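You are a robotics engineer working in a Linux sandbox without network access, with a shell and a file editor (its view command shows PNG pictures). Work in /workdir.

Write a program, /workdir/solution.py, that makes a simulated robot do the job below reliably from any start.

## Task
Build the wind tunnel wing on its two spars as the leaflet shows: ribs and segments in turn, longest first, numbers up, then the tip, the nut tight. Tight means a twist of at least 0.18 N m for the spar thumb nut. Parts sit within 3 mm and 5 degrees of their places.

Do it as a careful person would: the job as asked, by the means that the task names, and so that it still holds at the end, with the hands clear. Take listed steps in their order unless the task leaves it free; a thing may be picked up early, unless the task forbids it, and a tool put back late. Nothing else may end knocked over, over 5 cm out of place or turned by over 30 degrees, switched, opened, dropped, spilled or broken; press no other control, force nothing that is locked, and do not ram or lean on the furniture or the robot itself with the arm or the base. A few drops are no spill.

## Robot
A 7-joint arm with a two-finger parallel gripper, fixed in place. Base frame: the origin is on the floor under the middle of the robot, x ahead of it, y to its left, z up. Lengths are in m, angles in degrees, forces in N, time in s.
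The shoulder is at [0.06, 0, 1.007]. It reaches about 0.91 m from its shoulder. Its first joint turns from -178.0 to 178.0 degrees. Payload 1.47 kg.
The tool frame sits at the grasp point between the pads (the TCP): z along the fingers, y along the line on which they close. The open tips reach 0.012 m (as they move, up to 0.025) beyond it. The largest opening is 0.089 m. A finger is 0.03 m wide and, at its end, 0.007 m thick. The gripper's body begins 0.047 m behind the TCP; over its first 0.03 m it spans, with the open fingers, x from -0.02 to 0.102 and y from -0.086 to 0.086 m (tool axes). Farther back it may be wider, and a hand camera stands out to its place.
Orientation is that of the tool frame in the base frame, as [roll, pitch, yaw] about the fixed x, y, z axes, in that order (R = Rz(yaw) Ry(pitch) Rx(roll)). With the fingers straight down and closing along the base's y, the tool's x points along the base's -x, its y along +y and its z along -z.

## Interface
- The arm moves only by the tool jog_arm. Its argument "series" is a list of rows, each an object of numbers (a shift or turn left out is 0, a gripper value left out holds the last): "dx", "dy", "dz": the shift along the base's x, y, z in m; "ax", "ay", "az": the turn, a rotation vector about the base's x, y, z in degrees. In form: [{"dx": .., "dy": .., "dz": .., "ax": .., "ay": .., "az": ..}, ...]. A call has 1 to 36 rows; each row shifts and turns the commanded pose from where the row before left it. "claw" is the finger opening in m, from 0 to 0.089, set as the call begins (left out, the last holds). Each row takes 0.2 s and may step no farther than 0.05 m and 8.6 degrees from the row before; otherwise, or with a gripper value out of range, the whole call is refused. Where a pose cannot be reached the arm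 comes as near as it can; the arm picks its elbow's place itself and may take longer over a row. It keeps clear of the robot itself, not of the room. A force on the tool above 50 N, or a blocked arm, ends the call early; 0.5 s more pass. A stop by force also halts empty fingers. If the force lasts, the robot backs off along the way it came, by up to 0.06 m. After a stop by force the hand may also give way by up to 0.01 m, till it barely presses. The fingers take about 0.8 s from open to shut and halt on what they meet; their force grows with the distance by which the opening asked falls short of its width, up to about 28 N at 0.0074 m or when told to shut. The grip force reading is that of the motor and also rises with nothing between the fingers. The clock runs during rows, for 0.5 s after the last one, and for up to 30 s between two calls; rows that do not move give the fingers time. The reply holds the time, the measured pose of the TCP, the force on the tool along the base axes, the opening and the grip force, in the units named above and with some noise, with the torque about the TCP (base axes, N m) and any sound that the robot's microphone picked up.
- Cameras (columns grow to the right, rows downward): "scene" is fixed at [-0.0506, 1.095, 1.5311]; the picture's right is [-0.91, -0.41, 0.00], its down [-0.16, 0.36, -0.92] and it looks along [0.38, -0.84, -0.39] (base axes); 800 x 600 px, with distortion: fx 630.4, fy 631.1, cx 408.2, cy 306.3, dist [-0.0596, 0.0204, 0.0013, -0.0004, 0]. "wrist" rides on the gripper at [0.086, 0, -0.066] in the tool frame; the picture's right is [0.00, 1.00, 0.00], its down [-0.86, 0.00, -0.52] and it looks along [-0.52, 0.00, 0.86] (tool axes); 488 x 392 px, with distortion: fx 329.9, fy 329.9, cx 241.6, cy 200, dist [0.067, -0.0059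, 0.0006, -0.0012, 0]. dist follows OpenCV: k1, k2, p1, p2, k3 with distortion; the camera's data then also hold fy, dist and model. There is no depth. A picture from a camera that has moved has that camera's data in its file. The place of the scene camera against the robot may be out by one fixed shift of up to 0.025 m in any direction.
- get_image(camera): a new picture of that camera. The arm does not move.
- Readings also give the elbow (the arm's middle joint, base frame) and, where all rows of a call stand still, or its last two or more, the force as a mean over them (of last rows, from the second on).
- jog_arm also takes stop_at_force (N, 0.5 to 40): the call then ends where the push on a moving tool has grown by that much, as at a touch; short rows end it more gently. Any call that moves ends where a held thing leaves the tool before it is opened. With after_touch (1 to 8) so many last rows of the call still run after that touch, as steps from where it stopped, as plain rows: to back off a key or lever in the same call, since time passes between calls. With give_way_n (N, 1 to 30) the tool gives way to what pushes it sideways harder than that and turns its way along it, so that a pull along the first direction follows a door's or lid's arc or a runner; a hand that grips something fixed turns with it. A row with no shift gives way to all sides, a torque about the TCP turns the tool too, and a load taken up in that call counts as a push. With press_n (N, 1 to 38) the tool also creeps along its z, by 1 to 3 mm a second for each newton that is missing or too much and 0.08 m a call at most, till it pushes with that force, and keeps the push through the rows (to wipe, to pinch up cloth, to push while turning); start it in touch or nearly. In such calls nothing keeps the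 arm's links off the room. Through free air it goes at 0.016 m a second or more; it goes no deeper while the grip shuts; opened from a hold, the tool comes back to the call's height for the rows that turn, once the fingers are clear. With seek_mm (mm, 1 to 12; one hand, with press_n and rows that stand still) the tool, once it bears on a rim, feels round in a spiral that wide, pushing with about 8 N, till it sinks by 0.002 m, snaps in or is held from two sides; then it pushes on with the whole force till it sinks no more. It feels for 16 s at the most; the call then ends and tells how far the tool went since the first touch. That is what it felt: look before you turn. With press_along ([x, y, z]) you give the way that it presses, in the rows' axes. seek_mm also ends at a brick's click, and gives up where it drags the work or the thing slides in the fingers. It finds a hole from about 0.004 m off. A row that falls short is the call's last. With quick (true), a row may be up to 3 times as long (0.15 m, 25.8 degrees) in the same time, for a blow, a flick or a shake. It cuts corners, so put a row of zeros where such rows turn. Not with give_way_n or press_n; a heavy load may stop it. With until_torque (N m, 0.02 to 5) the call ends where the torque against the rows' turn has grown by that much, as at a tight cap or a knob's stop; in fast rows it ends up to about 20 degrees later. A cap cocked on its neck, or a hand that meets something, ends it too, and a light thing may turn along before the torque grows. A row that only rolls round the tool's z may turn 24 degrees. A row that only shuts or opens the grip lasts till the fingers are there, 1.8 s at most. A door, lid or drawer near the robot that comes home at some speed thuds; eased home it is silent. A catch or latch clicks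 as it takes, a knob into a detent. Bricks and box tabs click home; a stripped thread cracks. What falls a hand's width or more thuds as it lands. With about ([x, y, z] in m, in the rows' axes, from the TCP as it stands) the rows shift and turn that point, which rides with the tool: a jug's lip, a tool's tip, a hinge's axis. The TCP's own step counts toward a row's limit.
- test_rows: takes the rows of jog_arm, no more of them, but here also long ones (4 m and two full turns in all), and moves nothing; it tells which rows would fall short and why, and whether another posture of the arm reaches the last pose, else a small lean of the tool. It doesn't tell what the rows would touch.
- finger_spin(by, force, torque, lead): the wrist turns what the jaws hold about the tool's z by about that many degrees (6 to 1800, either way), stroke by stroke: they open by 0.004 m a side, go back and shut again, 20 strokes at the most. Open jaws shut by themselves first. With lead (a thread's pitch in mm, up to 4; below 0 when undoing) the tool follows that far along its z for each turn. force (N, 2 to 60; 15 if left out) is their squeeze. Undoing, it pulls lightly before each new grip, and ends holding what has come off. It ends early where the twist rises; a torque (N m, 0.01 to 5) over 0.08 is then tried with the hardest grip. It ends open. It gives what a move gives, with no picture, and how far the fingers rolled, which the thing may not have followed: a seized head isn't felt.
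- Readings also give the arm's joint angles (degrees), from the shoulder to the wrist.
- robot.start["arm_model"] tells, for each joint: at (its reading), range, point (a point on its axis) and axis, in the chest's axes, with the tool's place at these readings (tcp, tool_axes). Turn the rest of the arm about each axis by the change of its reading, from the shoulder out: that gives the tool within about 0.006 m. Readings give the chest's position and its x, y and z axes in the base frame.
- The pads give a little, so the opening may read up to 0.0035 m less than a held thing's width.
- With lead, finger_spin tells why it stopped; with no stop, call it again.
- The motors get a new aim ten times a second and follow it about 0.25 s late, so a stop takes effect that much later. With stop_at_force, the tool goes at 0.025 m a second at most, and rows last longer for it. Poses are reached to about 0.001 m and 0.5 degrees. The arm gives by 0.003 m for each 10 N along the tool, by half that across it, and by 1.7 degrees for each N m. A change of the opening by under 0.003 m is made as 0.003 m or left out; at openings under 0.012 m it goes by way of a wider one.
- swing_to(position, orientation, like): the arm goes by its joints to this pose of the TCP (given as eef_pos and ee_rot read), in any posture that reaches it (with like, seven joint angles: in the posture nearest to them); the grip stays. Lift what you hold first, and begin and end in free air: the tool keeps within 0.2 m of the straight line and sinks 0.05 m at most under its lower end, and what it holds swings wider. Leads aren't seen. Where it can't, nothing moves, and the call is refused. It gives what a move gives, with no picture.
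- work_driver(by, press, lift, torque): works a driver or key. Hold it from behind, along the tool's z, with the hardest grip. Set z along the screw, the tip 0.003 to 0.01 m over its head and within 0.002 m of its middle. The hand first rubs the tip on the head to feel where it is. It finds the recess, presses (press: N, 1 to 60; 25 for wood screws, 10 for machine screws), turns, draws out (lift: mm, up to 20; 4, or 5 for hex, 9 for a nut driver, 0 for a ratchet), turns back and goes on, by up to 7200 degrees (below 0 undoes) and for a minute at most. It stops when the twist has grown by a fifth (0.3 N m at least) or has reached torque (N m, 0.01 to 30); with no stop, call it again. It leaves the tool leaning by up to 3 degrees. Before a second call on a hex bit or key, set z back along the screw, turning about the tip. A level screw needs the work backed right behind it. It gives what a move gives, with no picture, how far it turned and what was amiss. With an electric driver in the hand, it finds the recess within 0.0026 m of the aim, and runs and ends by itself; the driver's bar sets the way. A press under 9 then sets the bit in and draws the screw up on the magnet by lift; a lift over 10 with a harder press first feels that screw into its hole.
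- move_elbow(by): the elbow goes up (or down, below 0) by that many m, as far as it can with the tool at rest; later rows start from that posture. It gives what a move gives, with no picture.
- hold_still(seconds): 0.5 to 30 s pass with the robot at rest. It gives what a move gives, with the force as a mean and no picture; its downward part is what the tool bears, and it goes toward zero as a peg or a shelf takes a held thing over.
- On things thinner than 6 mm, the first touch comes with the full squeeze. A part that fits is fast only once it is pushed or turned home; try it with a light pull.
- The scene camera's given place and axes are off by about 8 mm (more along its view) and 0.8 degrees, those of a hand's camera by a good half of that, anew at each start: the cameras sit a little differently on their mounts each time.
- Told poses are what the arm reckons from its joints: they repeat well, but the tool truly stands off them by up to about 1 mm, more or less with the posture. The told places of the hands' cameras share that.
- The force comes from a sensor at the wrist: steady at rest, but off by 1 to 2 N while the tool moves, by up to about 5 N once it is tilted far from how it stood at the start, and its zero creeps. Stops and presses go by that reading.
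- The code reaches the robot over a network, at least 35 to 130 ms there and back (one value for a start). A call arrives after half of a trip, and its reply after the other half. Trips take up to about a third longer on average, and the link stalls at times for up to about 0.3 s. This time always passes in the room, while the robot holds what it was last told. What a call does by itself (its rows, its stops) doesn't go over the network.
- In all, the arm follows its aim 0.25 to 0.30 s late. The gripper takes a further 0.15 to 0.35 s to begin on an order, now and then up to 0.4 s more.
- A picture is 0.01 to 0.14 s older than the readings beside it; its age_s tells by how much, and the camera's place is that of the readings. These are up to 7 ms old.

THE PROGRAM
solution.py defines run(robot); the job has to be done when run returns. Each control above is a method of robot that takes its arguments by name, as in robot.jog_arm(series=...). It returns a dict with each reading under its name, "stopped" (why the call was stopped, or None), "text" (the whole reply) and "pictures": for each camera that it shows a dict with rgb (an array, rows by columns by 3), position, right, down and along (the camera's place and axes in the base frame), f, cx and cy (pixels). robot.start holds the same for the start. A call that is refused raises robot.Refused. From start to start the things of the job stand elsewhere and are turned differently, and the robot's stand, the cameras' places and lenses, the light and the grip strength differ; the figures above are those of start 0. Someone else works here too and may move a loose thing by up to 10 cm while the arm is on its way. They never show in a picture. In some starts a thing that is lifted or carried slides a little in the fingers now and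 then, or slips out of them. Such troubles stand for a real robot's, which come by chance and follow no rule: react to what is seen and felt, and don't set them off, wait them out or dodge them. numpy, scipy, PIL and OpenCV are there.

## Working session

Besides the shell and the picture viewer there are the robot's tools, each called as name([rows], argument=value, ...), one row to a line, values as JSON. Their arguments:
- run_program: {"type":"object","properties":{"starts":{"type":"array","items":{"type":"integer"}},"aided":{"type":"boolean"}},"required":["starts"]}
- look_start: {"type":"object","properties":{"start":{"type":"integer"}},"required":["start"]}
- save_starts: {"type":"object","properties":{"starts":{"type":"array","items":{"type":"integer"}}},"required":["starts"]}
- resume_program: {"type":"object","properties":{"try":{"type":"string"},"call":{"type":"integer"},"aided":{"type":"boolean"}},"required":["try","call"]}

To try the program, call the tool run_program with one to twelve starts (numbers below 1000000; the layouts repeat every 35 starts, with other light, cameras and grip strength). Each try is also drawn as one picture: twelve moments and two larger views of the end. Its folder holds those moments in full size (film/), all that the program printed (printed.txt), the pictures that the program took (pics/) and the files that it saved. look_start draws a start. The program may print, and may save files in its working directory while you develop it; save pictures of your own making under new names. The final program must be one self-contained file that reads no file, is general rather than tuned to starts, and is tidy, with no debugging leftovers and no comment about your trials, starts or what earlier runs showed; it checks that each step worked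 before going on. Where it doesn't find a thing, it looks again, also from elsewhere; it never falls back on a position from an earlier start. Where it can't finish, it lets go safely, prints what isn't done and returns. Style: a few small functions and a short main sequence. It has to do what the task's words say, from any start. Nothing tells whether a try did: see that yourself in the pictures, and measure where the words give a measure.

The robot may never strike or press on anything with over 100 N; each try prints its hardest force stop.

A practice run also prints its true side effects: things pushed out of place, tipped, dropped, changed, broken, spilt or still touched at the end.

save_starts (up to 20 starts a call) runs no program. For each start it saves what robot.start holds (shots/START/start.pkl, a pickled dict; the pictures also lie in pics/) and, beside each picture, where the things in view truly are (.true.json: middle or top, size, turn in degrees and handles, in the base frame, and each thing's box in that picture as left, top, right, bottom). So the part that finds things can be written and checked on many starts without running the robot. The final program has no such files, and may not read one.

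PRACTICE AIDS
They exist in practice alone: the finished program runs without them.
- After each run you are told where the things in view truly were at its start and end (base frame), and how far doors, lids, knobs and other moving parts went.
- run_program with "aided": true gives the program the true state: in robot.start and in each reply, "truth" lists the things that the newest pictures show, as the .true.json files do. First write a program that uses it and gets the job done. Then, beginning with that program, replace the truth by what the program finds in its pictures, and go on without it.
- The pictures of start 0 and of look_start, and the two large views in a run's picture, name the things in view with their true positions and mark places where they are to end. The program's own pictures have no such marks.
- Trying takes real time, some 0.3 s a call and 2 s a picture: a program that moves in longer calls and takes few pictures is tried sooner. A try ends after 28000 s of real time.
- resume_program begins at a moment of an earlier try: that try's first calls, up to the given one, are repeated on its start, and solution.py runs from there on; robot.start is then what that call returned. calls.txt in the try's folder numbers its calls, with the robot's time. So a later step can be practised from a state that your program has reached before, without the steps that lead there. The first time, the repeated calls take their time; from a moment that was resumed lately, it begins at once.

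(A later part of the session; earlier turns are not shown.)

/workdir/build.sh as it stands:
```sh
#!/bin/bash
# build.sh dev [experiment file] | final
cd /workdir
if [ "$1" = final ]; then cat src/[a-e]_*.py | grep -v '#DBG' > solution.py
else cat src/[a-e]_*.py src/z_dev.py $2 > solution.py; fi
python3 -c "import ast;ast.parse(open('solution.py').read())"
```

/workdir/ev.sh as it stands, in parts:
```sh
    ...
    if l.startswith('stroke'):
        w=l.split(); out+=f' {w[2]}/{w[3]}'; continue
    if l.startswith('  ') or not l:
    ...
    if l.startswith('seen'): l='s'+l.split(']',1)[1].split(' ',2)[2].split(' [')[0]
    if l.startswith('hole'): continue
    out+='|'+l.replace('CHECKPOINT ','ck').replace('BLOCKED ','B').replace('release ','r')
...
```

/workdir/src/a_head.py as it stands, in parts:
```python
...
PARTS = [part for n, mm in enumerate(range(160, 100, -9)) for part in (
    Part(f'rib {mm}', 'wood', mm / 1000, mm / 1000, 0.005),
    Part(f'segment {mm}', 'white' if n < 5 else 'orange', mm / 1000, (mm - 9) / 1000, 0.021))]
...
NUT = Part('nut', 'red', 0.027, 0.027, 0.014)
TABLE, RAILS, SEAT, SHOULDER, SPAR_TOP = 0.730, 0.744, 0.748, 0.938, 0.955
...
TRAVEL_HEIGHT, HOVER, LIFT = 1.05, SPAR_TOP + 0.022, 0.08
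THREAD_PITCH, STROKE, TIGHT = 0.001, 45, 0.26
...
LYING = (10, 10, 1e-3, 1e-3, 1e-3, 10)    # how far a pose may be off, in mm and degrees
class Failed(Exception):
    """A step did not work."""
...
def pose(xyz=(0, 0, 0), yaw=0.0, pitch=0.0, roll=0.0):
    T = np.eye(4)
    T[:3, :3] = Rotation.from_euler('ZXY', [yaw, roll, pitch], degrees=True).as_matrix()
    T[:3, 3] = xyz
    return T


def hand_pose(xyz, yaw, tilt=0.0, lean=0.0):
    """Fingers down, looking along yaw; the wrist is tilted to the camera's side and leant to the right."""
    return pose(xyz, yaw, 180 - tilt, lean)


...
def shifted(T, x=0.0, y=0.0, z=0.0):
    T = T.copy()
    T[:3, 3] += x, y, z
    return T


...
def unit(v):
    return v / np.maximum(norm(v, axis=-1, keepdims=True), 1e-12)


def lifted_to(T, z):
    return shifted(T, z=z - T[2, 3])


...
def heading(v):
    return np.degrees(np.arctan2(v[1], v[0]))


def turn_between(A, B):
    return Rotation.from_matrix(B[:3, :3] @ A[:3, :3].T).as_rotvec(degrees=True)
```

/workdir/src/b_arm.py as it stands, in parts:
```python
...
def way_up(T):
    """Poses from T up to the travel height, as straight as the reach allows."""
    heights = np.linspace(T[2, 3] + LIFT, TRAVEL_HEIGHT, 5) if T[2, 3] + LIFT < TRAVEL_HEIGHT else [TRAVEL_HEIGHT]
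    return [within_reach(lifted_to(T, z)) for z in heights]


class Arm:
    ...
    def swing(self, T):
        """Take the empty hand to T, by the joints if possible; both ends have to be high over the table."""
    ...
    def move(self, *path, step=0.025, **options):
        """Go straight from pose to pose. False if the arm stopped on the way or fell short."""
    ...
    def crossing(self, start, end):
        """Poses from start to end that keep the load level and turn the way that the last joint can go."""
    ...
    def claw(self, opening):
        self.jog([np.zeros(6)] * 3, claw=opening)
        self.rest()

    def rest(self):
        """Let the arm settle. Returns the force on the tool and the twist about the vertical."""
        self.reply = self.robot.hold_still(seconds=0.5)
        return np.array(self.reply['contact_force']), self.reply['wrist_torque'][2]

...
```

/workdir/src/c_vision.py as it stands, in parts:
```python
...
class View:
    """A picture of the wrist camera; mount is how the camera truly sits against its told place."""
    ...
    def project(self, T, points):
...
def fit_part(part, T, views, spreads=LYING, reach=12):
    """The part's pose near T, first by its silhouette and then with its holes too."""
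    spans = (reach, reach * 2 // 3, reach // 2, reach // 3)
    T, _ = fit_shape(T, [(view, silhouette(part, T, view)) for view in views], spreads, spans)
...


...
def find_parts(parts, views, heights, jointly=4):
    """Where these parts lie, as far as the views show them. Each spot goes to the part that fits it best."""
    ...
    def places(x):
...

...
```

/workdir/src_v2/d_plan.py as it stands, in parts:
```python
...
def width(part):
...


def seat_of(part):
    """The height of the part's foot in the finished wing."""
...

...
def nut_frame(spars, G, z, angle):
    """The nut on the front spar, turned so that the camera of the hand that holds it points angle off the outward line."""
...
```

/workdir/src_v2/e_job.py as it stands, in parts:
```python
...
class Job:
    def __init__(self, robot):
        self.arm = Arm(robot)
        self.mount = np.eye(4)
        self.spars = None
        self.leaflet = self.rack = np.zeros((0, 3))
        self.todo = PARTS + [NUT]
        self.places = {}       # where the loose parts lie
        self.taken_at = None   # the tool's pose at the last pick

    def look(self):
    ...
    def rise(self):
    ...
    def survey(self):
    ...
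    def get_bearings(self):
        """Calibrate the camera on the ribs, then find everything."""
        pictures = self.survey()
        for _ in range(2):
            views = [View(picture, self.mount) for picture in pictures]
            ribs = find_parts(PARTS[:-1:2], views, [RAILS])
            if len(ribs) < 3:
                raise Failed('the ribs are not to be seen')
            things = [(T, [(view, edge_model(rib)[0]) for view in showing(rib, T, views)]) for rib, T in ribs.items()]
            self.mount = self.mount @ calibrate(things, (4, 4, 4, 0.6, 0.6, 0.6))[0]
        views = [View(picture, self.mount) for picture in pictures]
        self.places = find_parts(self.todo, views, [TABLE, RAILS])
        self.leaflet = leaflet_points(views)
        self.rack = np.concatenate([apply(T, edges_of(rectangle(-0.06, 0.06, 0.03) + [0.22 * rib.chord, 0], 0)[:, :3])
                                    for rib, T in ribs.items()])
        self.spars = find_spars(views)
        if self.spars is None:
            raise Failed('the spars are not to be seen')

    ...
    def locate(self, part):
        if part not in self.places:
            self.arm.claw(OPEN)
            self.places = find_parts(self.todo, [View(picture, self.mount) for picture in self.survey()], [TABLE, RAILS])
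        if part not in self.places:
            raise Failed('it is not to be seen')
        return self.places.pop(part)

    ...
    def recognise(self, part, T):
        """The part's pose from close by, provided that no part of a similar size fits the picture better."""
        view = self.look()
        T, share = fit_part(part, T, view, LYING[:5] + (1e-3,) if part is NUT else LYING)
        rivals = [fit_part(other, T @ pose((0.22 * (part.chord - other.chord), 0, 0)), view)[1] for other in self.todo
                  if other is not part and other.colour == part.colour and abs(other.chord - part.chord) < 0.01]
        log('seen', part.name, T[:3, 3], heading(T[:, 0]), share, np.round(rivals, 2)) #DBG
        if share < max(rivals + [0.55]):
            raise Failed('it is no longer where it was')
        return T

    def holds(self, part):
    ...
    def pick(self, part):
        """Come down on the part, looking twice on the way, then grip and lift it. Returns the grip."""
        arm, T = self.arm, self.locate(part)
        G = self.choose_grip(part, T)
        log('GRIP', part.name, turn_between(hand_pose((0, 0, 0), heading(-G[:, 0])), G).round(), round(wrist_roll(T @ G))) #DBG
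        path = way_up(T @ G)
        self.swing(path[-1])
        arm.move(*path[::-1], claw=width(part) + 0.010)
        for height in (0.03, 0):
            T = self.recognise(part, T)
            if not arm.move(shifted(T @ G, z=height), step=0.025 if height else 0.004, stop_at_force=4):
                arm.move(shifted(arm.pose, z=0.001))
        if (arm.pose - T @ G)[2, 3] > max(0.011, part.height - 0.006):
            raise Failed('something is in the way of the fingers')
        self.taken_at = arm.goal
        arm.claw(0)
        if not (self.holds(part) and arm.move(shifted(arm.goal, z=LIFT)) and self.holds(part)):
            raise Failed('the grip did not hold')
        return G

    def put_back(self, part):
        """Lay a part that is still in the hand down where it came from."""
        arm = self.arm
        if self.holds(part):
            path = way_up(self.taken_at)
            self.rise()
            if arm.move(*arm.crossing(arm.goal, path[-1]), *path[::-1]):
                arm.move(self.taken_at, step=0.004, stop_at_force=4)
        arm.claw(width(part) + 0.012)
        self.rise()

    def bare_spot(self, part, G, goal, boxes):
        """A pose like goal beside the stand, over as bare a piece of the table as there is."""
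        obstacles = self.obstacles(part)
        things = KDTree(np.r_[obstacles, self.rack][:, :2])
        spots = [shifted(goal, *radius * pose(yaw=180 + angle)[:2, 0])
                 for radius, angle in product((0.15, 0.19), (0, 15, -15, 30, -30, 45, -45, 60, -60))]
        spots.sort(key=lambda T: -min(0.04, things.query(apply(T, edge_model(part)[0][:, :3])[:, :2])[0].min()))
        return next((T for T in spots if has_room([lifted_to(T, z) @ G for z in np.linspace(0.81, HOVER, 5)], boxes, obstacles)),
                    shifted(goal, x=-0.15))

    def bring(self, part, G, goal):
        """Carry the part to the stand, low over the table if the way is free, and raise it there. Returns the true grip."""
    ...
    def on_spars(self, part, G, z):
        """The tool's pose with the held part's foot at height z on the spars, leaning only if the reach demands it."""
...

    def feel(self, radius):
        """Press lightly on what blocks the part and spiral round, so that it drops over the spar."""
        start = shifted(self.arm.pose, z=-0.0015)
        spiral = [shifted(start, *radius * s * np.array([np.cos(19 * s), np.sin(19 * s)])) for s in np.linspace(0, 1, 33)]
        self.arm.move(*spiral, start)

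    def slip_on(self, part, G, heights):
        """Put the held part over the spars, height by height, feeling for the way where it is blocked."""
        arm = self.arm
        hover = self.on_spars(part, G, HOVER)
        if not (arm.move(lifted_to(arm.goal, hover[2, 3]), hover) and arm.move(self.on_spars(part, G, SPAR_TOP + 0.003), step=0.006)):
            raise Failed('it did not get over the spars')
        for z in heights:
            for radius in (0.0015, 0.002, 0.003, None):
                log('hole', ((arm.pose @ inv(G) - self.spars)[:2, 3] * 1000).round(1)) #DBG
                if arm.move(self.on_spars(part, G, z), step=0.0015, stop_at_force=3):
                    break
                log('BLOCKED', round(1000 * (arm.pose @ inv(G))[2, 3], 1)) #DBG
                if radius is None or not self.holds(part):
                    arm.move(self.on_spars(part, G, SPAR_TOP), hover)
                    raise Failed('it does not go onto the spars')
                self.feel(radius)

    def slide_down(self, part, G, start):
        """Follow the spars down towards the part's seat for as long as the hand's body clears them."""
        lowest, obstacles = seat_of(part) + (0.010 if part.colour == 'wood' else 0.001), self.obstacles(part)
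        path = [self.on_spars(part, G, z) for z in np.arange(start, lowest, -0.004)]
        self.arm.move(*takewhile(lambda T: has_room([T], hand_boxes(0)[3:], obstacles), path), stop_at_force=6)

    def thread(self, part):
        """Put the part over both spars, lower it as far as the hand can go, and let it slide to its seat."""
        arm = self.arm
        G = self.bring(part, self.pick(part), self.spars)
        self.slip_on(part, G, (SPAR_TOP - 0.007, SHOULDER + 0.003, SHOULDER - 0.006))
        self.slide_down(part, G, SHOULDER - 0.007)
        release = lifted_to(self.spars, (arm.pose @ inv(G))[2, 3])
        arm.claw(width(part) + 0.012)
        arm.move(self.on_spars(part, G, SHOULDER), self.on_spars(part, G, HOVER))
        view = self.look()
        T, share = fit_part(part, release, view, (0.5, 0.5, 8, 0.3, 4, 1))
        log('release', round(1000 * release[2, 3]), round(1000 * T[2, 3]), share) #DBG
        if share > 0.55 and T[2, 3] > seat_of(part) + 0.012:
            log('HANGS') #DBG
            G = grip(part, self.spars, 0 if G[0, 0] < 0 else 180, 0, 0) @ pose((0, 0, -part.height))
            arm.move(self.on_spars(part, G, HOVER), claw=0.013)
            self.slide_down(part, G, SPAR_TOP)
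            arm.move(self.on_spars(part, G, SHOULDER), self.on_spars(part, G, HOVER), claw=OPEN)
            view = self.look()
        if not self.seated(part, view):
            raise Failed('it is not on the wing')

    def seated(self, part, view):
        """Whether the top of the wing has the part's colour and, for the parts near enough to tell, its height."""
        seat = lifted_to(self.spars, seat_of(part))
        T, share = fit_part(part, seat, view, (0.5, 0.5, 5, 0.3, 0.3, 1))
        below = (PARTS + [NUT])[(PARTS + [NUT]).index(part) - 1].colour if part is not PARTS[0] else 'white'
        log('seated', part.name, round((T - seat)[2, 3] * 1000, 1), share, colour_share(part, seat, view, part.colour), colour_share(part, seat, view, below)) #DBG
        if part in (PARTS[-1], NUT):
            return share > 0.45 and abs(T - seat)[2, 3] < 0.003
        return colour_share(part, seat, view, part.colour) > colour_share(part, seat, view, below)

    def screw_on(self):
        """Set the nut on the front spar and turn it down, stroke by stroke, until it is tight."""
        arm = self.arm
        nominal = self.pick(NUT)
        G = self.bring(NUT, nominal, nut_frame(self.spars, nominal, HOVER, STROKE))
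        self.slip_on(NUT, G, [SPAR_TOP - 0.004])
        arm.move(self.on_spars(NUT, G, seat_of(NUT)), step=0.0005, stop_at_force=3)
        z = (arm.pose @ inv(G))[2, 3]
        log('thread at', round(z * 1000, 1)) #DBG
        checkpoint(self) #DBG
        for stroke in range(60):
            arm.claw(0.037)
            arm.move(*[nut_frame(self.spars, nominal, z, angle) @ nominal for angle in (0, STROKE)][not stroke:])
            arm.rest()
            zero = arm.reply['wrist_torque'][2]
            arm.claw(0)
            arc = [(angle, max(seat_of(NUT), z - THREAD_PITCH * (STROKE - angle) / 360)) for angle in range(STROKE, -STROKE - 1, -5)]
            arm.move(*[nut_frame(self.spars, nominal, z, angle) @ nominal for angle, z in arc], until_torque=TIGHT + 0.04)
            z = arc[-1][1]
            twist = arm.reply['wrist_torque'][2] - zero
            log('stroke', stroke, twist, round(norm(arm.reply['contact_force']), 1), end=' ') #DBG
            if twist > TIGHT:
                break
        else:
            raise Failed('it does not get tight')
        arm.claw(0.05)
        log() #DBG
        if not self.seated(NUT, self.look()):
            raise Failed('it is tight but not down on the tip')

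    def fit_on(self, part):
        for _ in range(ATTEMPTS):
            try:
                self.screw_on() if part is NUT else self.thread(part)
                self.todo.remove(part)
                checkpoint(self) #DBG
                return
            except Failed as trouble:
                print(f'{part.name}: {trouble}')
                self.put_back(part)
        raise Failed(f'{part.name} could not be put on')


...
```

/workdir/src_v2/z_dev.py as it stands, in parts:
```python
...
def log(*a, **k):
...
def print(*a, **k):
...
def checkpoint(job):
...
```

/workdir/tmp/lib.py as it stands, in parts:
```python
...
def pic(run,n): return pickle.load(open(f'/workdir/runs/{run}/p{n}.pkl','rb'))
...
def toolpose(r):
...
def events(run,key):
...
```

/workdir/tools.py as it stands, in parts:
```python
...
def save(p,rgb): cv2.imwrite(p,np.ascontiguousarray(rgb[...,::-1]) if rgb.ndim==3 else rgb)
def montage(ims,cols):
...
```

```bash
cd /workdir && python3 - <<'E'
def sub(p,a,b):
    s=open(p).read(); assert s.count(a)==1,(p,a,s.count(a)); open(p,'w').write(s.replace(a,b))
def between(p,a,b,new):
    s=open(p).read(); i=s.index(a); j=s.index(b,i); open(p,'w').write(s[:i]+new+s[j:])
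E='src/e_job.py'
sub(E,"ribs = find_parts(PARTS[:-1:2], views, [RAILS])","ribs = find_parts(PARTS[:-1:2], views, [RAILS], jointly=1)")
sub(E,"        self.taken_at = None   # the tool's pose at the last pick\n","        self.last_pick = None  # where the part in the hand lay, and the tool's pose there\n")
sub(E,"fit_part(part, T, view, LYING[:5]","fit_part(part, T, [view], LYING[:5]")
sub(E,"0, 0)), view)[1] for other in self.todo","0, 0)), [view])[1] for other in self.todo")
sub(E,"        self.taken_at = arm.goal\n","        self.last_pick = T, arm.goal\n")
between(E,"    def put_back(","    def bare_spot(",'''    def put_back(self, part):
        """Lay a part that is still in the hand down where it came from, and lift the hand clear."""
        arm = self.arm
        if self.holds(part):
            T, tool = self.last_pick
            path = way_up(tool)
            self.rise()
            if arm.move(*arm.crossing(arm.goal, path[-1]), *path[::-1]):
                arm.move(tool, step=0.004, stop_at_force=4)
                self.places[part] = T
        arm.claw(width(part) + 0.012)
        self.rise()

''')
between(E,"    def feel(","    def slide_down(",'''    def feel(self, radius):
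        """Press lightly on what blocks the part, spiral round and wag its tail, so that it drops over the spar."""
        start, axis = shifted(self.arm.goal, z=-0.0015), pose(self.spars[:3, 3])
        self.arm.move(*[axis @ pose(radius * s * np.array([np.cos(19 * s), np.sin(19 * s), 0]), 1200 * radius * np.sin(4 * np.pi * s))
                        @ inv(axis) @ start for s in np.linspace(0, 1, 33)], start)

    def slip_on(self, part, G, heights):
        """Put the held part over the spars, height by height, feeling for the way. Returns the grip as felt."""
        arm = self.arm
        hover = self.on_spars(part, G, HOVER)
        if not (arm.move(lifted_to(arm.goal, hover[2, 3]), hover) and arm.move(self.on_spars(part, G, SPAR_TOP + 0.003), step=0.006)):
            raise Failed('it did not get over the spars')
        zero, _ = arm.rest()
        for z in heights:
            for radius in (0.0015, 0.002, 0.003, 0.004, None):
                arm.move(self.on_spars(part, G, z), step=0.0015, stop_at_force=3)
                push = (arm.rest()[0] - zero) * [1, 1, 0]
                log('hole', round(1000 * (arm.pose @ inv(G))[2, 3], 1), push[:2].round(1), ((arm.pose - arm.goal)[:2, 3] * 1000).round(1)) #DBG
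                if norm(push) > 0.8:    # yield to the spars
                    aside = min(norm(push) / 3000 + 0.0002, 0.0015) * unit(push)
                    G = shifted(G, *aside @ (arm.pose @ inv(G))[:3, :3])
                    arm.move(shifted(arm.goal, *aside))
                    log('yield', (aside[:2] * 1000).round(1)) #DBG
                if not self.holds(part) or (arm.pose @ inv(G))[2, 3] < z + 0.004:
                    break
                log('BLOCKED', round(1000 * (arm.pose @ inv(G))[2, 3], 1)) #DBG
                if radius is None:
                    arm.move(self.on_spars(part, G, SPAR_TOP), hover)
                    raise Failed('it does not go onto the spars')
                self.feel(radius)
            if not self.holds(part):
                break
        return G

''')
sub(E,'''        self.slip_on(part, G, (SPAR_TOP - 0.007, SHOULDER + 0.003, SHOULDER - 0.006))
        self.slide_down(part, G, SHOULDER - 0.007)
''','''        G = self.slip_on(part, G, (SPAR_TOP - 0.009, SHOULDER - 0.007))
        if self.holds(part):
            self.slide_down(part, G, SHOULDER - 0.008)
''')
sub(E,"fit_part(part, release, view,","fit_part(part, release, [view],")
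sub(E,"fit_part(part, seat, view,","fit_part(part, seat, [view],")
between(E,"    def screw_on(","    def fit_on(",'''    def stroke(self, G, z):
        """Grip the nut anew and turn it, step by step from where it begins to bind. True once it bears the twist."""
        arm = self.arm
        arc = [nut_frame(self.spars, G, max(z - THREAD_PITCH * (STROKE - angle) / 360, seat_of(NUT)), angle) @ G
               for angle in range(STROKE, -STROKE - 1, -5)]
        arm.claw(0.037)
        arm.move(arc[len(arc) // 2], arc[0])
        _, zero = arm.rest()
        arm.claw(0)
        if not self.holds(NUT):
            raise Failed('it is not on the spar')
        if arm.move(*arc, until_torque=TIGHT / 2) and arm.rest()[1] - zero < TIGHT / 2:
            log('stroke', 0, arm.reply['wrist_torque'][2] - zero, round(norm(arm.reply['contact_force']), 1), end=' ') #DBG
            return False
        for T in [T for T in arc if turn_between(arm.pose, T)[2] < 0] or arc[-1:]:
            arm.move(T)
            twist = arm.rest()[1] - zero
            log('stroke', 0, twist, 'step', end=' ') #DBG
            if twist > TIGHT:
                return True
        return False

    def screw_on(self):
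        """Set the nut on the front spar and turn it down until it is tight."""
        arm, G = self.arm, self.pick(NUT)
        felt = self.slip_on(NUT, self.bring(NUT, G, nut_frame(self.spars, G, HOVER, STROKE)), [SPAR_TOP - 0.008])
        z = (arm.pose @ inv(felt))[2, 3]
        log('thread at', round(z * 1000, 1)) #DBG
        checkpoint(self) #DBG
        tight = any(self.stroke(G, z - n * THREAD_PITCH * STROKE / 180) for n in range(60))
        arm.claw(0.05)
        log() #DBG
        if not (tight and self.seated(NUT, self.look())):
            raise Failed('it is not down tight on the tip')

''')
sub(E,'''            self.places = find_parts(self.todo, [View(picture, self.mount) for picture in self.survey()], [TABLE, RAILS])
''','''            found = find_parts(self.todo, [View(picture, self.mount) for picture in self.survey()], [TABLE, RAILS])
            self.places = {part: T for part, T in found.items() if norm((T - self.spars)[:2, 3]) > 0.02}
''')
E
sed -i "s/    if l.startswith('hole'): continue/    if l.startswith('hole'): continue\n    l=l.replace('yield ','y')/" ev.sh; ./build.sh dev; grep -n "stroke" ev.sh
```

```text
8:    if l.startswith('stroke'):
```

```bash
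cd /workdir && sed -i "s/, end=' ') #DBG/) #DBG/" src/e_job.py && sed -i "s/out+=f' {w\[2\]}\/{w\[3\]}'; continue/out+=f' {round(100*float(w[2]))}'+'s'*(w[3]=='step'); continue/" ev.sh && ./build.sh dev && grep -n "end=" solution.py | cut -c1-80
```

```text
173:        rows = [dict(zip(('dx', 'dy', 'dz', 'ax', 'ay', 'az'), row)) for row
448:            print(part.name, round(share,2), [float(round(f[2],2)) for f in 
```

run_program(starts=[105,134,136])

```text
start 105: the program ran to its end; ended at 999 s after 596 calls; force stops 0; side effects: none; picture: runs/024_start105/film.png
truly, at the start (base frame, m): first wing rib middle [0.607, 0.303, 0.746], turned -2.0 degrees; first wing segment middle [0.543, -0.254, 0.74], turned -77.0 degrees; second wing rib middle [0.611, 0.421, 0.746], turned -2.0 degrees; second wing segment middle [0.74, -0.109, 0.741], turned 166.0 degrees; third wing rib middle [0.6, 0.126, 0.746], turned -2.0 degrees; third wing segment middle [0.748, -0.189, 0.74], turned -6.0 degrees; fourth wing rib middle [0.605, 0.244, 0.746], turned -2.0 degrees; fourth wing segment middle [0.646, -0.382, 0.74], turned -1.0 degrees; fifth wing rib middle [0.598, 0.067, 0.746], turned -2.0 degrees; fifth wing segment middle [0.56, -0.012, 0.741], turned 21.0 degrees; sixth wing rib middle [0.602, 0.185, 0.746], turned -2.0 degrees; sixth wing segment middle [0.632, -0.264, 0.74], turned 97.0 degrees; seventh wing rib middle [0.609, 0.362, 0.746], turned -2.0 degrees; seventh wing segment middle [0.778, -0.311, 0.74], turned -80.0 degrees; wing tip middle [0.479, 0.171, 0.736], turned -107.0 degrees; spar thumb nut middle [0.487, -0.097, 0.737], turned -109.0 degrees
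truly, at the end (base frame, m): first wing rib middle [0.751, 0.029, 0.75], turned -91.0 degrees; first wing segment middle [0.751, 0.03, 0.763], turned -90.0 degrees; second wing rib middle [0.751, 0.032, 0.776], turned -90.0 degrees; second wing segment middle [0.751, 0.032, 0.789], turned -90.0 degrees; third wing rib middle [0.751, 0.034, 0.802], turned -90.0 degrees; third wing segment middle [0.751, 0.034, 0.815], turned -90.0 degrees; fourth wing rib middle [0.751, 0.036, 0.828], turned -90.0 degrees; fourth wing segment middle [0.751, 0.036, 0.841], turned -90.0 degrees; fifth wing rib middle [0.751, 0.038, 0.854], turned -90.0 degrees; fifth wing segment middle [0.569, -0.008, 0.743], turned 60.0 degrees; sixth wing rib middle [0.602, 0.185, 0.746], turned -2.0 degrees; sixth wing segment middle [0.632, -0.264, 0.74], turned 97.0 degrees; seventh wing rib middle [0.609, 0.362, 0.746], turned -2.0 degrees; seventh wing segment middle [0.778, -0.311, 0.74], turned -80.0 degrees; wing tip middle [0.479, 0.171, 0.736], turned -107.0 degrees; spar thumb nut middle [0.487, -0.097, 0.737], turned -109.0 degrees
segment 151: the grip did not hold
segment 151: it did not get to the spars
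segment 124: it did not get to the spars
segment 124: it is no longer where it was
segment 124: it is no longer where it was
segment 124: it is no longer where it was
segment 124: it is no longer where it was
Stopped: segment 124 could not be put on. Not done: segment 124, rib 115, segment 115, rib 106, segment 106, tip, nut.

start 134: the program ran to its end; ended at 1298 s after 781 calls; force stops 0; side effects: none; picture: runs/024_start134/film.png
truly, at the start (base frame, m): first wing rib middle [0.421, 0.327, 0.746], turned 0.0 degrees; first wing segment middle [0.465, -0.106, 0.74], turned -17.0 degrees; second wing rib middle [0.42, 0.445, 0.746], turned 0.0 degrees; second wing segment middle [0.426, -0.322, 0.741], turned -7.0 degrees; third wing rib middle [0.421, 0.15, 0.746], turned 0.0 degrees; third wing segment middle [0.396, -0.188, 0.74], turned -3.0 degrees; fourth wing rib middle [0.421, 0.268, 0.746], turned 0.0 degrees; fifth wing rib middle [0.421, 0.091, 0.746], turned 0.0 degrees; fifth wing segment middle [0.475, -0.001, 0.74], turned -154.0 degrees; sixth wing rib middle [0.421, 0.209, 0.746], turned 0.0 degrees; sixth wing segment middle [0.438, -0.255, 0.74], turned -6.0 degrees; seventh wing rib middle [0.42, 0.386, 0.746], turned 0.0 degrees; seventh wing segment middle [0.584, -0.298, 0.74], turned 106.0 degrees; wing tip middle [0.632, -0.117, 0.736], turned -115.0 degrees; spar thumb nut middle [0.352, -0.109, 0.737], turned 172.0 degrees
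truly, at the end (base frame, m): first wing rib middle [0.601, 0.029, 0.75], turned -89.0 degrees; first wing segment middle [0.601, 0.03, 0.763], turned -90.0 degrees; second wing rib middle [0.601, 0.032, 0.776], turned -91.0 degrees; second wing segment middle [0.601, 0.032, 0.789], turned -91.0 degrees; third wing rib middle [0.601, 0.034, 0.802], turned -91.0 degrees; third wing segment middle [0.601, 0.034, 0.815], turned -91.0 degrees; fourth wing rib middle [0.601, 0.036, 0.828], turned -91.0 degrees; fourth wing segment middle [0.601, 0.036, 0.841], turned -91.0 degrees; fifth wing rib middle [0.601, 0.038, 0.854], turned -91.0 degrees; fifth wing segment middle [0.6, 0.038, 0.866], turned -91.0 degrees; sixth wing rib middle [0.6, 0.04, 0.879], turned -91.0 degrees; sixth wing segment middle [0.601, 0.04, 0.892], turned -91.0 degrees; seventh wing rib middle [0.602, 0.041, 0.905], turned -90.0 degrees; seventh wing segment middle [0.601, 0.041, 0.918], turned -89.0 degrees; wing tip middle [0.632, -0.117, 0.736], turned -115.0 degrees; spar thumb nut middle [0.352, -0.109, 0.737], turned 172.0 degrees
segment 124: the grip did not hold
segment 115: it did not get to the spars
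segment 106: it is no longer where it was
tip: no grip reaches it
tip: no grip reaches it
tip: no grip reaches it
tip: no grip reaches it
tip: no grip reaches it
Stopped: tip could not be put on. Not done: tip, nut.

start 136: the program ran to its end; ended at 945 s after 576 calls; force stops 0; side effects: wing bay7 on the floor; picture: runs/024_start136/film.png
truly, at the start (base frame, m): first wing rib middle [0.526, 0.133, 0.746], turned 4.0 degrees; first wing segment middle [0.528, -0.302, 0.74], turned 15.0 degrees; second wing rib middle [0.517, 0.251, 0.746], turned 4.0 degrees; second wing segment middle [0.531, -0.519, 0.741], turned 0.0 degrees; third wing rib middle [0.539, -0.044, 0.746], turned 4.0 degrees; third wing segment middle [0.596, -0.404, 0.74], turned 5.0 degrees; fourth wing rib middle [0.53, 0.074, 0.746], turned 4.0 degrees; fourth wing segment middle [0.616, -0.569, 0.74], turned 2.0 degrees; fifth wing rib middle [0.543, -0.102, 0.746], turned 4.0 degrees; fifth wing segment middle [0.544, -0.184, 0.741], turned 20.0 degrees; sixth wing rib middle [0.535, 0.015, 0.746], turned 4.0 degrees; sixth wing segment middle [0.479, -0.426, 0.74], turned 92.0 degrees; seventh wing rib middle [0.521, 0.192, 0.746], turned 4.0 degrees; seventh wing segment middle [0.504, -0.625, 0.74], turned -168.0 degrees; wing tip middle [0.726, 0.02, 0.736], turned 102.0 degrees; spar thumb nut middle [0.421, -0.055, 0.737], turned -116.0 degrees
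truly, at the end (base frame, m): first wing rib middle [0.701, -0.171, 0.75], turned -90.0 degrees; first wing segment middle [0.701, -0.17, 0.763], turned -90.0 degrees; second wing rib middle [0.701, -0.168, 0.776], turned -91.0 degrees; second wing segment middle [0.701, -0.169, 0.789], turned -90.0 degrees; third wing rib middle [0.701, -0.167, 0.802], turned -90.0 degrees; third wing segment middle [0.701, -0.166, 0.815], turned -90.0 degrees; fourth wing rib middle [0.701, -0.164, 0.828], turned -90.0 degrees; fourth wing segment middle [0.701, -0.164, 0.841], turned -90.0 degrees; fifth wing rib middle [0.701, -0.162, 0.854], turned -90.0 degrees; fifth wing segment middle [0.702, -0.163, 0.867], turned -89.0 degrees; sixth wing rib middle [0.701, -0.161, 0.88], turned -91.0 degrees; sixth wing segment middle [0.701, -0.161, 0.892], turned -90.0 degrees; seventh wing rib middle [0.701, -0.159, 0.905], turned -90.0 degrees; wing tip middle [0.726, 0.02, 0.736], turned 102.0 degrees; spar thumb nut middle [0.421, -0.055, 0.737], turned -116.0 degrees; rib board middle [0.53, 0.074, 0.737], turned -86.0 degrees
segment 106: the grip did not hold
segment 106: it is not to be seen
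segment 106: it is not to be seen
segment 106: it is not to be seen
segment 106: it is not to be seen
Stopped: segment 106 could not be put on. Not done: segment 106, tip, nut.
```

```bash
cd /workdir && for s in 105 134 136; do ./ev.sh 024_start$s | sed 's/|seated[^|]*//; s/|ck[0-9]*//; s/held //' | cut -c1-210; echo; done
```

```text
|mount [-0.83 -0.47 -1.35 0.31 0.48 0] 0.92|mount [-0.06 0.02 0.01 0 0.01 -0] 0.92 <survey>|mount [-0.09 -0.51 -0.38 0.01 -0.01 0.04] 0.84|spars [0.751 0.0647 0.938] -90.09 0.84
rib 160 -149|s0.92|s0.82|[-4 0 1.3] [0.3 -0.2 0] 0.85|B939.7 !78: thud|r902 887 0.21
seg 160 -128|s0.87|s0.81|[-0.5 -0.1 1.7] [0 0.5 0.2] 0.92|B940.2 !109: thud|r894 886 0.2
rib 151 -140|s0.9|s0.82|[0.2 -0.1 1.4] [0 0.4 0.2] 0.85|B939.9|r902 869 0.23
seg 151 [-6 12 1] 6|s0.92|s0.74 !156:4: thing left tool; commanded pose is n|segment 151: the grip did not hold <survey>
seg 151 [0 18 0] 10|s0.9|s0.75 !203:7: thing left tool; commanded pose is n|segment 151: it did not get to the spars <survey>
seg 151 -25|s0.91|s0.83|[-1.6 0 1.7] [0.1 0.3 0.2] 0.92 !261: thud|r894 883 0.24
rib 142 15|s0.93|s0.8|[0.9 0 0.8] [-0.1 0 -0.1] 0.74 !289: thud|r902 895 0.24
seg 142 -10|s0.74|s0.66|[1.5 0 1.7] [-0.1 -0.2 -0.1] 0.84|r894 886 0.23
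rib 133 -154|s0.93|s0.85|[-0.5 0 1] [-0.5 0.3 -0] 0.82|r901 876 0.21
seg 133 147|s0.93|s0.84|[-0.2 0 1.1] [-0.5 0.4 -0.2] 0.93|r894 869 0.24
rib 124 9|s0.91|s0.76|[2.5 0 1.7] [0.9 -0.4 0.5] 0.68|B940.4|B940.5|r902 881 0.27
seg 124 157|s0.92|s0.83 !425:7: thing left tool; commanded pose is n|segment 124: it did not get to the spars <survey>
seg 124 117|s0.61|s0.48|segment 124: it is no longer where it was <survey>
seg 124 117|s0.61|s0.5|segment 124: it is no longer where it was <survey>
seg 124 117|s0.61|s0.49|segment 124: it is no longer where it was <survey>
seg 124 117|s0.6|s0.49|segment 124: it is no longer where it was|Stopped: segment 124 could not be put on Not done: segment 124, rib 115, segment 115, rib 106, segment 106, tip, nut.

|mount [-1.99 3.83 2.27 0.02 0.07 0.06] 0.95|mount [-0.08 0.05 0.01 0.01 0.01 0] 0.95 <survey>|mount [-0.01 -0.49 -0.37 0.08 -0.01 0.1] 0.85|spars [0.6008 0.0649 0.938] -90.03 0.85
rib 160 -137|s0.94|s0.93|[-0.3 0.2 -0.3] [0 0.3 -0.2] 0.83|B938.4|r901 863 0.22
seg 160 2|s0.91|s0.91|[-0.4 -0.2 0.3] [0.2 0 0.1] 0.87|y[-0.7 0.1]|B953.9|B938.5 !113: thud|r890 872 0.21
rib 151 -129|s0.93|s0.95|[0 0.2 -0.1] [0.3 0.1 0.2] 0.88|B938.1|B938.0|y[0.2 -1] !148: thud|r902 865 0.25
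seg 151 144|s0.93|s0.93|[0.3 0.2 -8.1] [0.1 -1.5 -0.1] 0.95|B938.1 !180: thud|r882 860 0.22
rib 142 -157|s0.93|s0.92|[-3.3 0.2 -0.2] [-0.1 0.8 0.1] 0.88|y[0.3 -1.4]|B940.2|y[-0.1 -1.3]|B937.2 !216: thud|r902 871 0.23
seg 142 152|s0.91|s0.96|[-0.5 0.2 -0.1] [-0.1 0.3 -0.4] 0.93|r890 865 0.24
rib 133 -143|s0.94|s0.96|[0.3 0.2 -0.6] [-0.2 0.1 0] 0.87|B954.1|y[0.2 -1.2]|r899 873 0.28
seg 133 131|s0.94|s0.97|[-0.7 0.2 -0.5] [0.1 0.4 0.1] 0.95|r890 876 0.3
rib 124 14|s0.93|s0.91|[-1.2 -0.3 -0] [-0.1 0.3 -0.2] 0.82|B954.1|B938.4|y[-0.5 -0.2]|B938.4|r902 887 0.26
seg 124 155|s0.85|s0.87 !360:4: thing left tool; commanded pose is n|segment 124: the grip did not hold <survey>
seg 124 154|s0.81|s0.88|[0.3 -0.3 0.3] [-0.3 0 -0] 0.89|B953.9|B938.6|r890 869 0.44
rib 115 -150|s0.95|s0.94|[0.7 0.2 -0.4] [-0.1 0 -0.4] 0.87|B938.1|r898 882 0.38
seg 115 151|s0.92|s0.92 !472:29: thing left tool; commanded pose is |segment 115: it did not get to the spars <survey>
seg 115 -26|s0.9|s0.85|[1.1 0.2 -0.2] [-0.3 -0.1 -0.2] 0.92|B938.0|r890 882 0.75
rib 106 -133|s0.95|s0.96|[0 0.1 -1.1] [-0.5 0 -0.1] 0.85|B938.0|r918 902 0.84
seg 106 43|s0.94|s0.12|segment 106: it is no longer where it was <survey>
seg 106 [-9 0 -0] 44|s0.93|s0.92|[1.2 -1.7 -1] [-9.6 -0.3 -0] 0.93|B938.1|r913 908 0.8|tip: no grip reaches it <survey>|tip: no grip reaches it <survey>|tip: no grip reaches it <survey>|tip: no grip reaches it 

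|mount [-1.43 -3.08 6.88 0.34 -0.18 0.25] 0.83|mount [-0.37 0.04 0.18 0.01 0.05 0.04] 0.94 <survey>|mount [0.08 0.01 0.01 0.01 0 -0.05] 0.82|spars [0.7009 -0.1351 0.938] -89.86 0.82
rib 160 12|s0.92|s0.83|[1.3 0 0.8] [0 -0.2 0.2] 0.84|r902 892 0.28
seg 160 130|s0.91|s0.84|[-0.2 -0.1 1.1] [0 0.4 -0.1] 0.95 !105: thud|r894 878 0.19
rib 151 -155|s0.95|s0.86|[0.2 -0.1 0.8] [0.2 0.3 -0.2] 0.9 !133: thud|r903 862 0.23
seg 151 131|s0.92|s0.85|[0.5 -0.2 0.8] [0.1 0.1 0.1] 0.94|r890 850 0.18
rib 142 -10|s0.91|s0.83|[0.7 0.2 0.2] [0 13.4 -0.1] 0.83|r902 890 0.35
seg 142 136|s0.91|s0.83|[-0.3 -0.2 0.9] [-0.3 0.5 0.1] 0.92 !219: thud|r890 853 0.3
rib 133 5|s0.92|s0.81|[1.7 0.2 1] [0.2 -0.5 0.1] 0.76|B939.6|r901 900 0.31
seg 133 [0 -24 0] 130|s0.92|s0.89|[-0.9 -0.1 0.7] [-0.1 0.2 0] 0.96|r886 856 0.28
rib 124 -17|s0.92|s0.87|[0.8 0.1 0.4] [0 0.1 0] 0.77|r902 887 0.33
seg 124 137|s0.93|s0.85|[-0.4 -0.1 -1.1] [-0.2 -0.4 -0.2] 0.94|r890 860 0.52
rib 115 -3|s0.94|s0.86|[1.4 0.1 0.4] [-0.1 0.2 -0.2] 0.81|r902 888 0.41
seg 115 41|s0.95|s0.82|[-0.8 -0.1 0.4] [-0.2 0.2 -0.3] 0.92|r890 885 0.77
rib 106 19|s0.94|s0.86|[1 0.1 0.5] [-0.1 0.2 -0.2] 0.83|r918 908 0.57
seg 106 [9 12 -1] -68|s0.91|s0.86 !436:4: thing left tool; commanded pose is n|segment 106: the grip did not hold !437: {'heard': 'thud, thud'} <survey>|segment 106: it is not to be seen <survey>|segment 106: i
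```

```bash
cd /workdir && for a in "105 153 157" "105 200 204" "105 422 426" "134 357 361" "134 469 473" "136 433 438"; do set -- $a; awk -v a=$2 -v b=$3 '$1>=a && $1<=b' runs/024_start$1/log.txt | grep jog | sed 's/ q \[[^]]*\]/ /; s/; the comm.*//; s/ T \[[^]]*\]//' | tail -3| cut -c1-150; echo; done; grep -h '^seen segment \(151\|124\)' runs/024_start105/log.txt | cut -c1-70 | head -10;  grep -h '^seen segment \(115\|124\|106\)' runs/024_start134/log.txt | cut -c1-70
cat > tmp/v1.py <<'E'
from lib import *
ims=[]
for run,name,idx in (('024_start105','segment 124',(2,3)),('024_start134','segment 106',(0,1))):
    ev=[(n,p) for n,p in events(run,'seen') if p.name==name]
    for i in idx:
        ims.append(pic(run,ev[i][0])[0]['rgb'])
save('o.png',montage(ims,2))
E
cd tmp; python3 v1.py
```

```text
  154 jog_ 3 t 269.6 [0.7606, -0.1156, 0.7607] F [-0.4, 0.6, 0.5] op 32.8 27.9   
  156 jog_ 4 t 272.2 [0.7599, -0.1156, 0.8399] F [-0.5, 0.4, 0.6] op 0.0 20.9  stopped in row 4: the held thing left the tool
  157 jog_ 3 t 274.0 [0.7598, -0.1153, 0.8399] F [0.1, 0.5, 0.5] op 45.5 0.0   

  202 jog_ 4 t 348.9 [0.7725, -0.1125, 0.8398] F [0.3, 0.4, -0.3] op 32.5 27.7   
  203 jog_ 22 t 350.9 [0.7057, -0.0996, 0.8397] F [-0.1, 1.0, 0.3] op 0.0 22.6  stopped in row 7: the held thing left the tool
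  204 jog_ 3 t 352.7 [0.7056, -0.0998, 0.84] F [-0.4, 0.7, 0.3] op 45.2 0.1   

  424 jog_ 4 t 732.4 [0.5407, -0.0184, 0.8362] F [-0.1, 0.2, -0.4] op 27.2 27.9   
  425 jog_ 36 t 734.2 [0.5546, -0.0281, 0.8365] F [-0.2, 0.5, -0.4] op 0.0 21.1  stopped in row 7: the held thing left the tool
  426 jog_ 3 t 736.2 [0.5546, -0.0285, 0.8364] F [-0.1, 0.4, -0.1] op 38.7 0.0   

  358 jog_ 3 t 647.8 [0.4927, 0.0085, 0.7562] F [-1.5, 0.6, -0.7] op 27.2 27.7   
  360 jog_ 4 t 650.5 [0.4925, 0.0084, 0.8362] F [-1.1, 0.8, -0.7] op 0.0 20.1  stopped in row 4: the held thing left the tool
  361 jog_ 3 t 652.4 [0.4926, 0.0084, 0.8362] F [-1.2, 0.7, -0.7] op 38.7 0.0   

  471 jog_ 4 t 845.8 [0.4186, -0.2514, 0.8359] F [-1.1, 0.3, -1.1] op 25.3 28.3   
  472 jog_ 36 t 852.0 [0.4585, -0.0702, 0.8354] F [-1.4, 0.3, -0.5] op 0.0 21.8  stopped in row 29: the held thing left the tool
  473 jog_ 3 t 853.8 [0.4586, -0.0702, 0.8354] F [-1.4, 0.3, -0.6] op 36.8 0.0   

  434 jog_ 3 t 749.3 [0.5143, -0.6194, 0.7627] F [0.7, 0.3, 2.5] op 22.7 25.7   
  436 jog_ 4 t 751.9 [0.5146, -0.6191, 0.8411] F [0.6, 0.4, 0.2] op 0.0 19.3  stopped in row 4: the held thing left the tool
  437 jog_ 3 t 753.8 [0.5148, -0.6193, 0.8408] F [0.7, 0.7, 0.1] op 34.9 0.1   {'heard': 'thud, thud'}

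seen segment 151 [ 0.772  -0.1168  0.73  ] 165.51 0.92 [0.29]
seen segment 151 [ 0.7718 -0.1169  0.73  ] 165.51 0.74 [0.36]
seen segment 151 [ 0.7851 -0.1174  0.73  ] 160.85 0.9 [0.29]
seen segment 151 [ 0.7852 -0.1172  0.73  ] 160.77 0.75 [0.37]
seen segment 151 [ 0.7404 -0.1009  0.73  ] -163.44 0.91 [0.44]
seen segment 151 [ 0.74  -0.101  0.73 ] -163.46 0.83 [0.27]
seen segment 124 [ 0.5346 -0.0208  0.73  ] 20.68 0.92 []
seen segment 124 [ 0.535 -0.021  0.73 ] 20.66 0.83 []
seen segment 124 [ 0.5553 -0.0311  0.73  ] 59.43 0.61 []
seen segment 124 [ 0.5555 -0.0312  0.73  ] 58.81 0.48 []
seen segment 124 [0.4984 0.0109 0.73  ] -154.07 0.85 []
seen segment 124 [0.4982 0.0105 0.73  ] -154.04 0.87 []
seen segment 124 [0.4989 0.0102 0.73  ] -153.49 0.81 []
seen segment 124 [0.4988 0.0102 0.73  ] -153.44 0.88 []
seen segment 115 [ 0.4127 -0.2514  0.73  ] -6.52 0.92 [0.47]
seen segment 115 [ 0.413  -0.2514  0.73  ] -6.54 0.92 [0.2]
seen segment 115 [ 0.4627 -0.0844  0.73  ] -166.43 0.9 [0.42]
seen segment 115 [ 0.4628 -0.0845  0.73  ] -166.44 0.85 [0.27]
seen segment 106 [ 0.5903 -0.3201  0.73  ] 106.1 0.94 []
seen segment 106 [ 0.5938 -0.323   0.73  ] 108.82 0.12 []
seen segment 106 [ 0.6233 -0.3676  0.73  ] 103.0 0.93 []
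seen segment 106 [ 0.6234 -0.3677  0.73  ] 103.04 0.92 []
```

View /workdir/tmp/o.png

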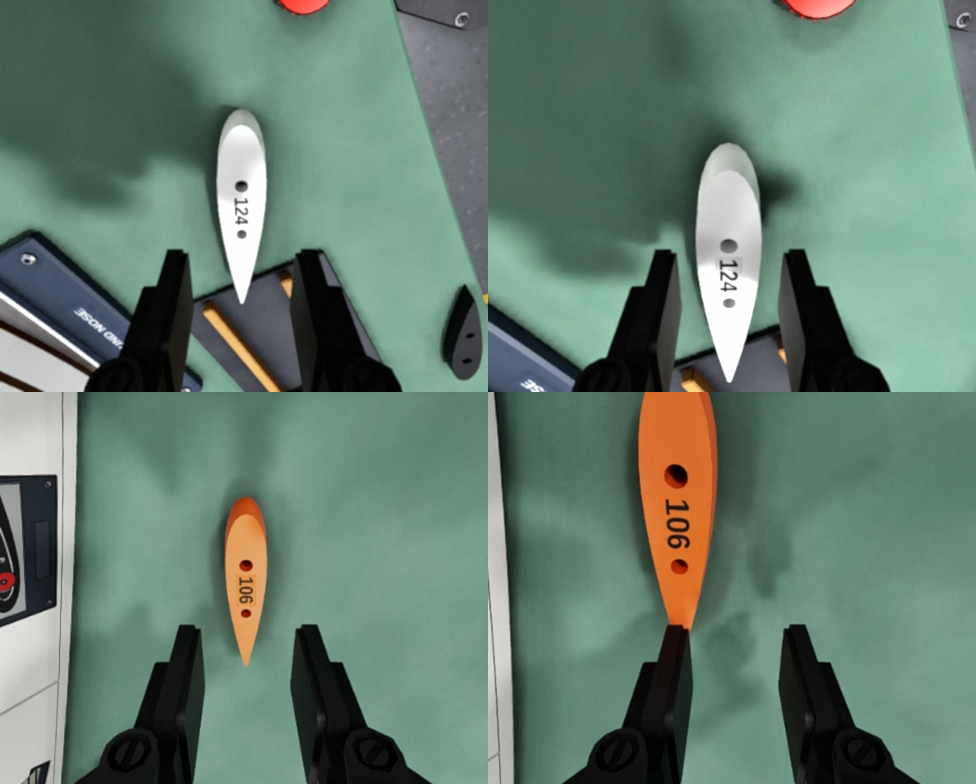

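```bash
cd /workdir && cat > tmp/exp.py <<'E'
def experiment(robot):
    arm = Arm(robot)
    cam = robot.start['pictures']['scene']
    at = np.array(cam['position']) + 0.6 * np.array(cam['along'])
    yaw = heading(np.array(cam['along']))
    for y, tilt, lean, ops in ((yaw, -23, 0, (0.089, 0.045, 0.031, 0.013)), (yaw + 90, 0, 23, (0.031,))):
        T = hand_pose(at - [0, 0, 0.08], y, tilt, lean)
        print(arm.swing(T), (T[:3,:3].T @ np.array(cam['along'])).round(2))
        for op in ops:
            arm.claw(op)
            robot.get_image(camera='scene')
E
./build.sh dev tmp/exp.py
```

```text
(no output)
```

run_program(starts=[0])

```text
start 0: the program ran to its end; ended at 20 s after 17 calls; force stops 0; side effects: none; picture: runs/025_start0/film.png
truly, at the start (base frame, m): first wing rib middle [0.607, 0.303, 0.746], turned -2.0 degrees; first wing segment middle [0.543, -0.254, 0.74], turned -77.0 degrees; second wing rib middle [0.611, 0.42, 0.746], turned -2.0 degrees; second wing segment middle [0.74, -0.109, 0.741], turned 166.0 degrees; third wing rib middle [0.6, 0.126, 0.746], turned -2.0 degrees; third wing segment middle [0.747, -0.189, 0.74], turned -6.0 degrees; fourth wing rib middle [0.605, 0.244, 0.746], turned -2.0 degrees; fourth wing segment middle [0.646, -0.382, 0.74], turned -1.0 degrees; fifth wing rib middle [0.598, 0.067, 0.746], turned -2.0 degrees; fifth wing segment middle [0.56, -0.012, 0.741], turned 21.0 degrees; sixth wing rib middle [0.602, 0.185, 0.746], turned -2.0 degrees; sixth wing segment middle [0.632, -0.265, 0.74], turned 97.0 degrees; seventh wing rib middle [0.609, 0.361, 0.746], turned -2.0 degrees; seventh wing segment middle [0.778, -0.312, 0.74], turned -80.0 degrees; wing tip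 middle [0.479, 0.17, 0.736], turned -107.0 degrees; spar thumb nut middle [0.487, -0.097, 0.737], turned -109.0 degrees
truly, at the end (base frame, m): first wing rib middle [0.607, 0.303, 0.746], turned -2.0 degrees; second wing rib middle [0.611, 0.42, 0.746], turned -2.0 degrees; second wing segment middle [0.74, -0.109, 0.741], turned 166.0 degrees; third wing rib middle [0.6, 0.126, 0.746], turned -2.0 degrees; third wing segment middle [0.747, -0.189, 0.74], turned -6.0 degrees; fourth wing rib middle [0.605, 0.244, 0.746], turned -2.0 degrees; fourth wing segment middle [0.646, -0.382, 0.74], turned -1.0 degrees; fifth wing rib middle [0.598, 0.067, 0.746], turned -2.0 degrees; fifth wing segment middle [0.56, -0.012, 0.741], turned 21.0 degrees; sixth wing rib middle [0.602, 0.185, 0.746], turned -2.0 degrees; sixth wing segment middle [0.632, -0.265, 0.74], turned 97.0 degrees; seventh wing rib middle [0.609, 0.361, 0.746], turned -2.0 degrees; seventh wing segment middle [0.778, -0.312, 0.74], turned -80.0 degrees; wing tip middle [0.479, 0.17, 0.736], turned -107.0 degrees
True [-1. -0.  0.]
True [-0. -1.  0.]
```

```bash
cd /workdir/tmp && cat > v1.py <<'E'
from lib import *
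run='025_start0'
ns=sorted(int(f.split('/p')[-1][:-4]) for f in glob.glob(f'/workdir/runs/{run}/p[0-9]*.pkl'))
ims=[]
# gripper's middle plane, resampled in tool axes (1 px = 0.7 mm); the camera's fixed shift is taken from the finger tips
for k,n in enumerate(ns):
    if k in (0,3): continue
    P,r=pic(run,n); v=View(P); T=toolpose(r)
    a,z=np.meshgrid(np.arange(-0.12,0.12,0.0007),np.arange(-0.26,0.05,0.0007))
    X=np.stack([0*a,a,z],-1) if k<4 else np.stack([a+0.02,0*a,z],-1)
    px=v.project(T,X.reshape(-1,3)).astype(np.float32).reshape(*a.shape,2)
    im=(np.clip(cv2.remap(v.image,px,None,cv2.INTER_CUBIC),0,1)**0.6*255).astype(np.uint8)
    for g in np.arange(-0.12,0.12,0.02): im[::4,int(round((g+0.12)/0.0007))]=(255,255,0) if abs(g+(0.02 if k==4 else 0))<1e-6 else (255,0,0)
    for g in np.arange(-0.26,0.05,0.02): im[int(round((g+0.26)/0.0007)),::4]=(255,255,0) if abs(g)<1e-6 else (255,0,0)
    ims.append(im)
save('o.png',np.hstack(ims))
E
python3 v1.py
```

```text
(no output)
```

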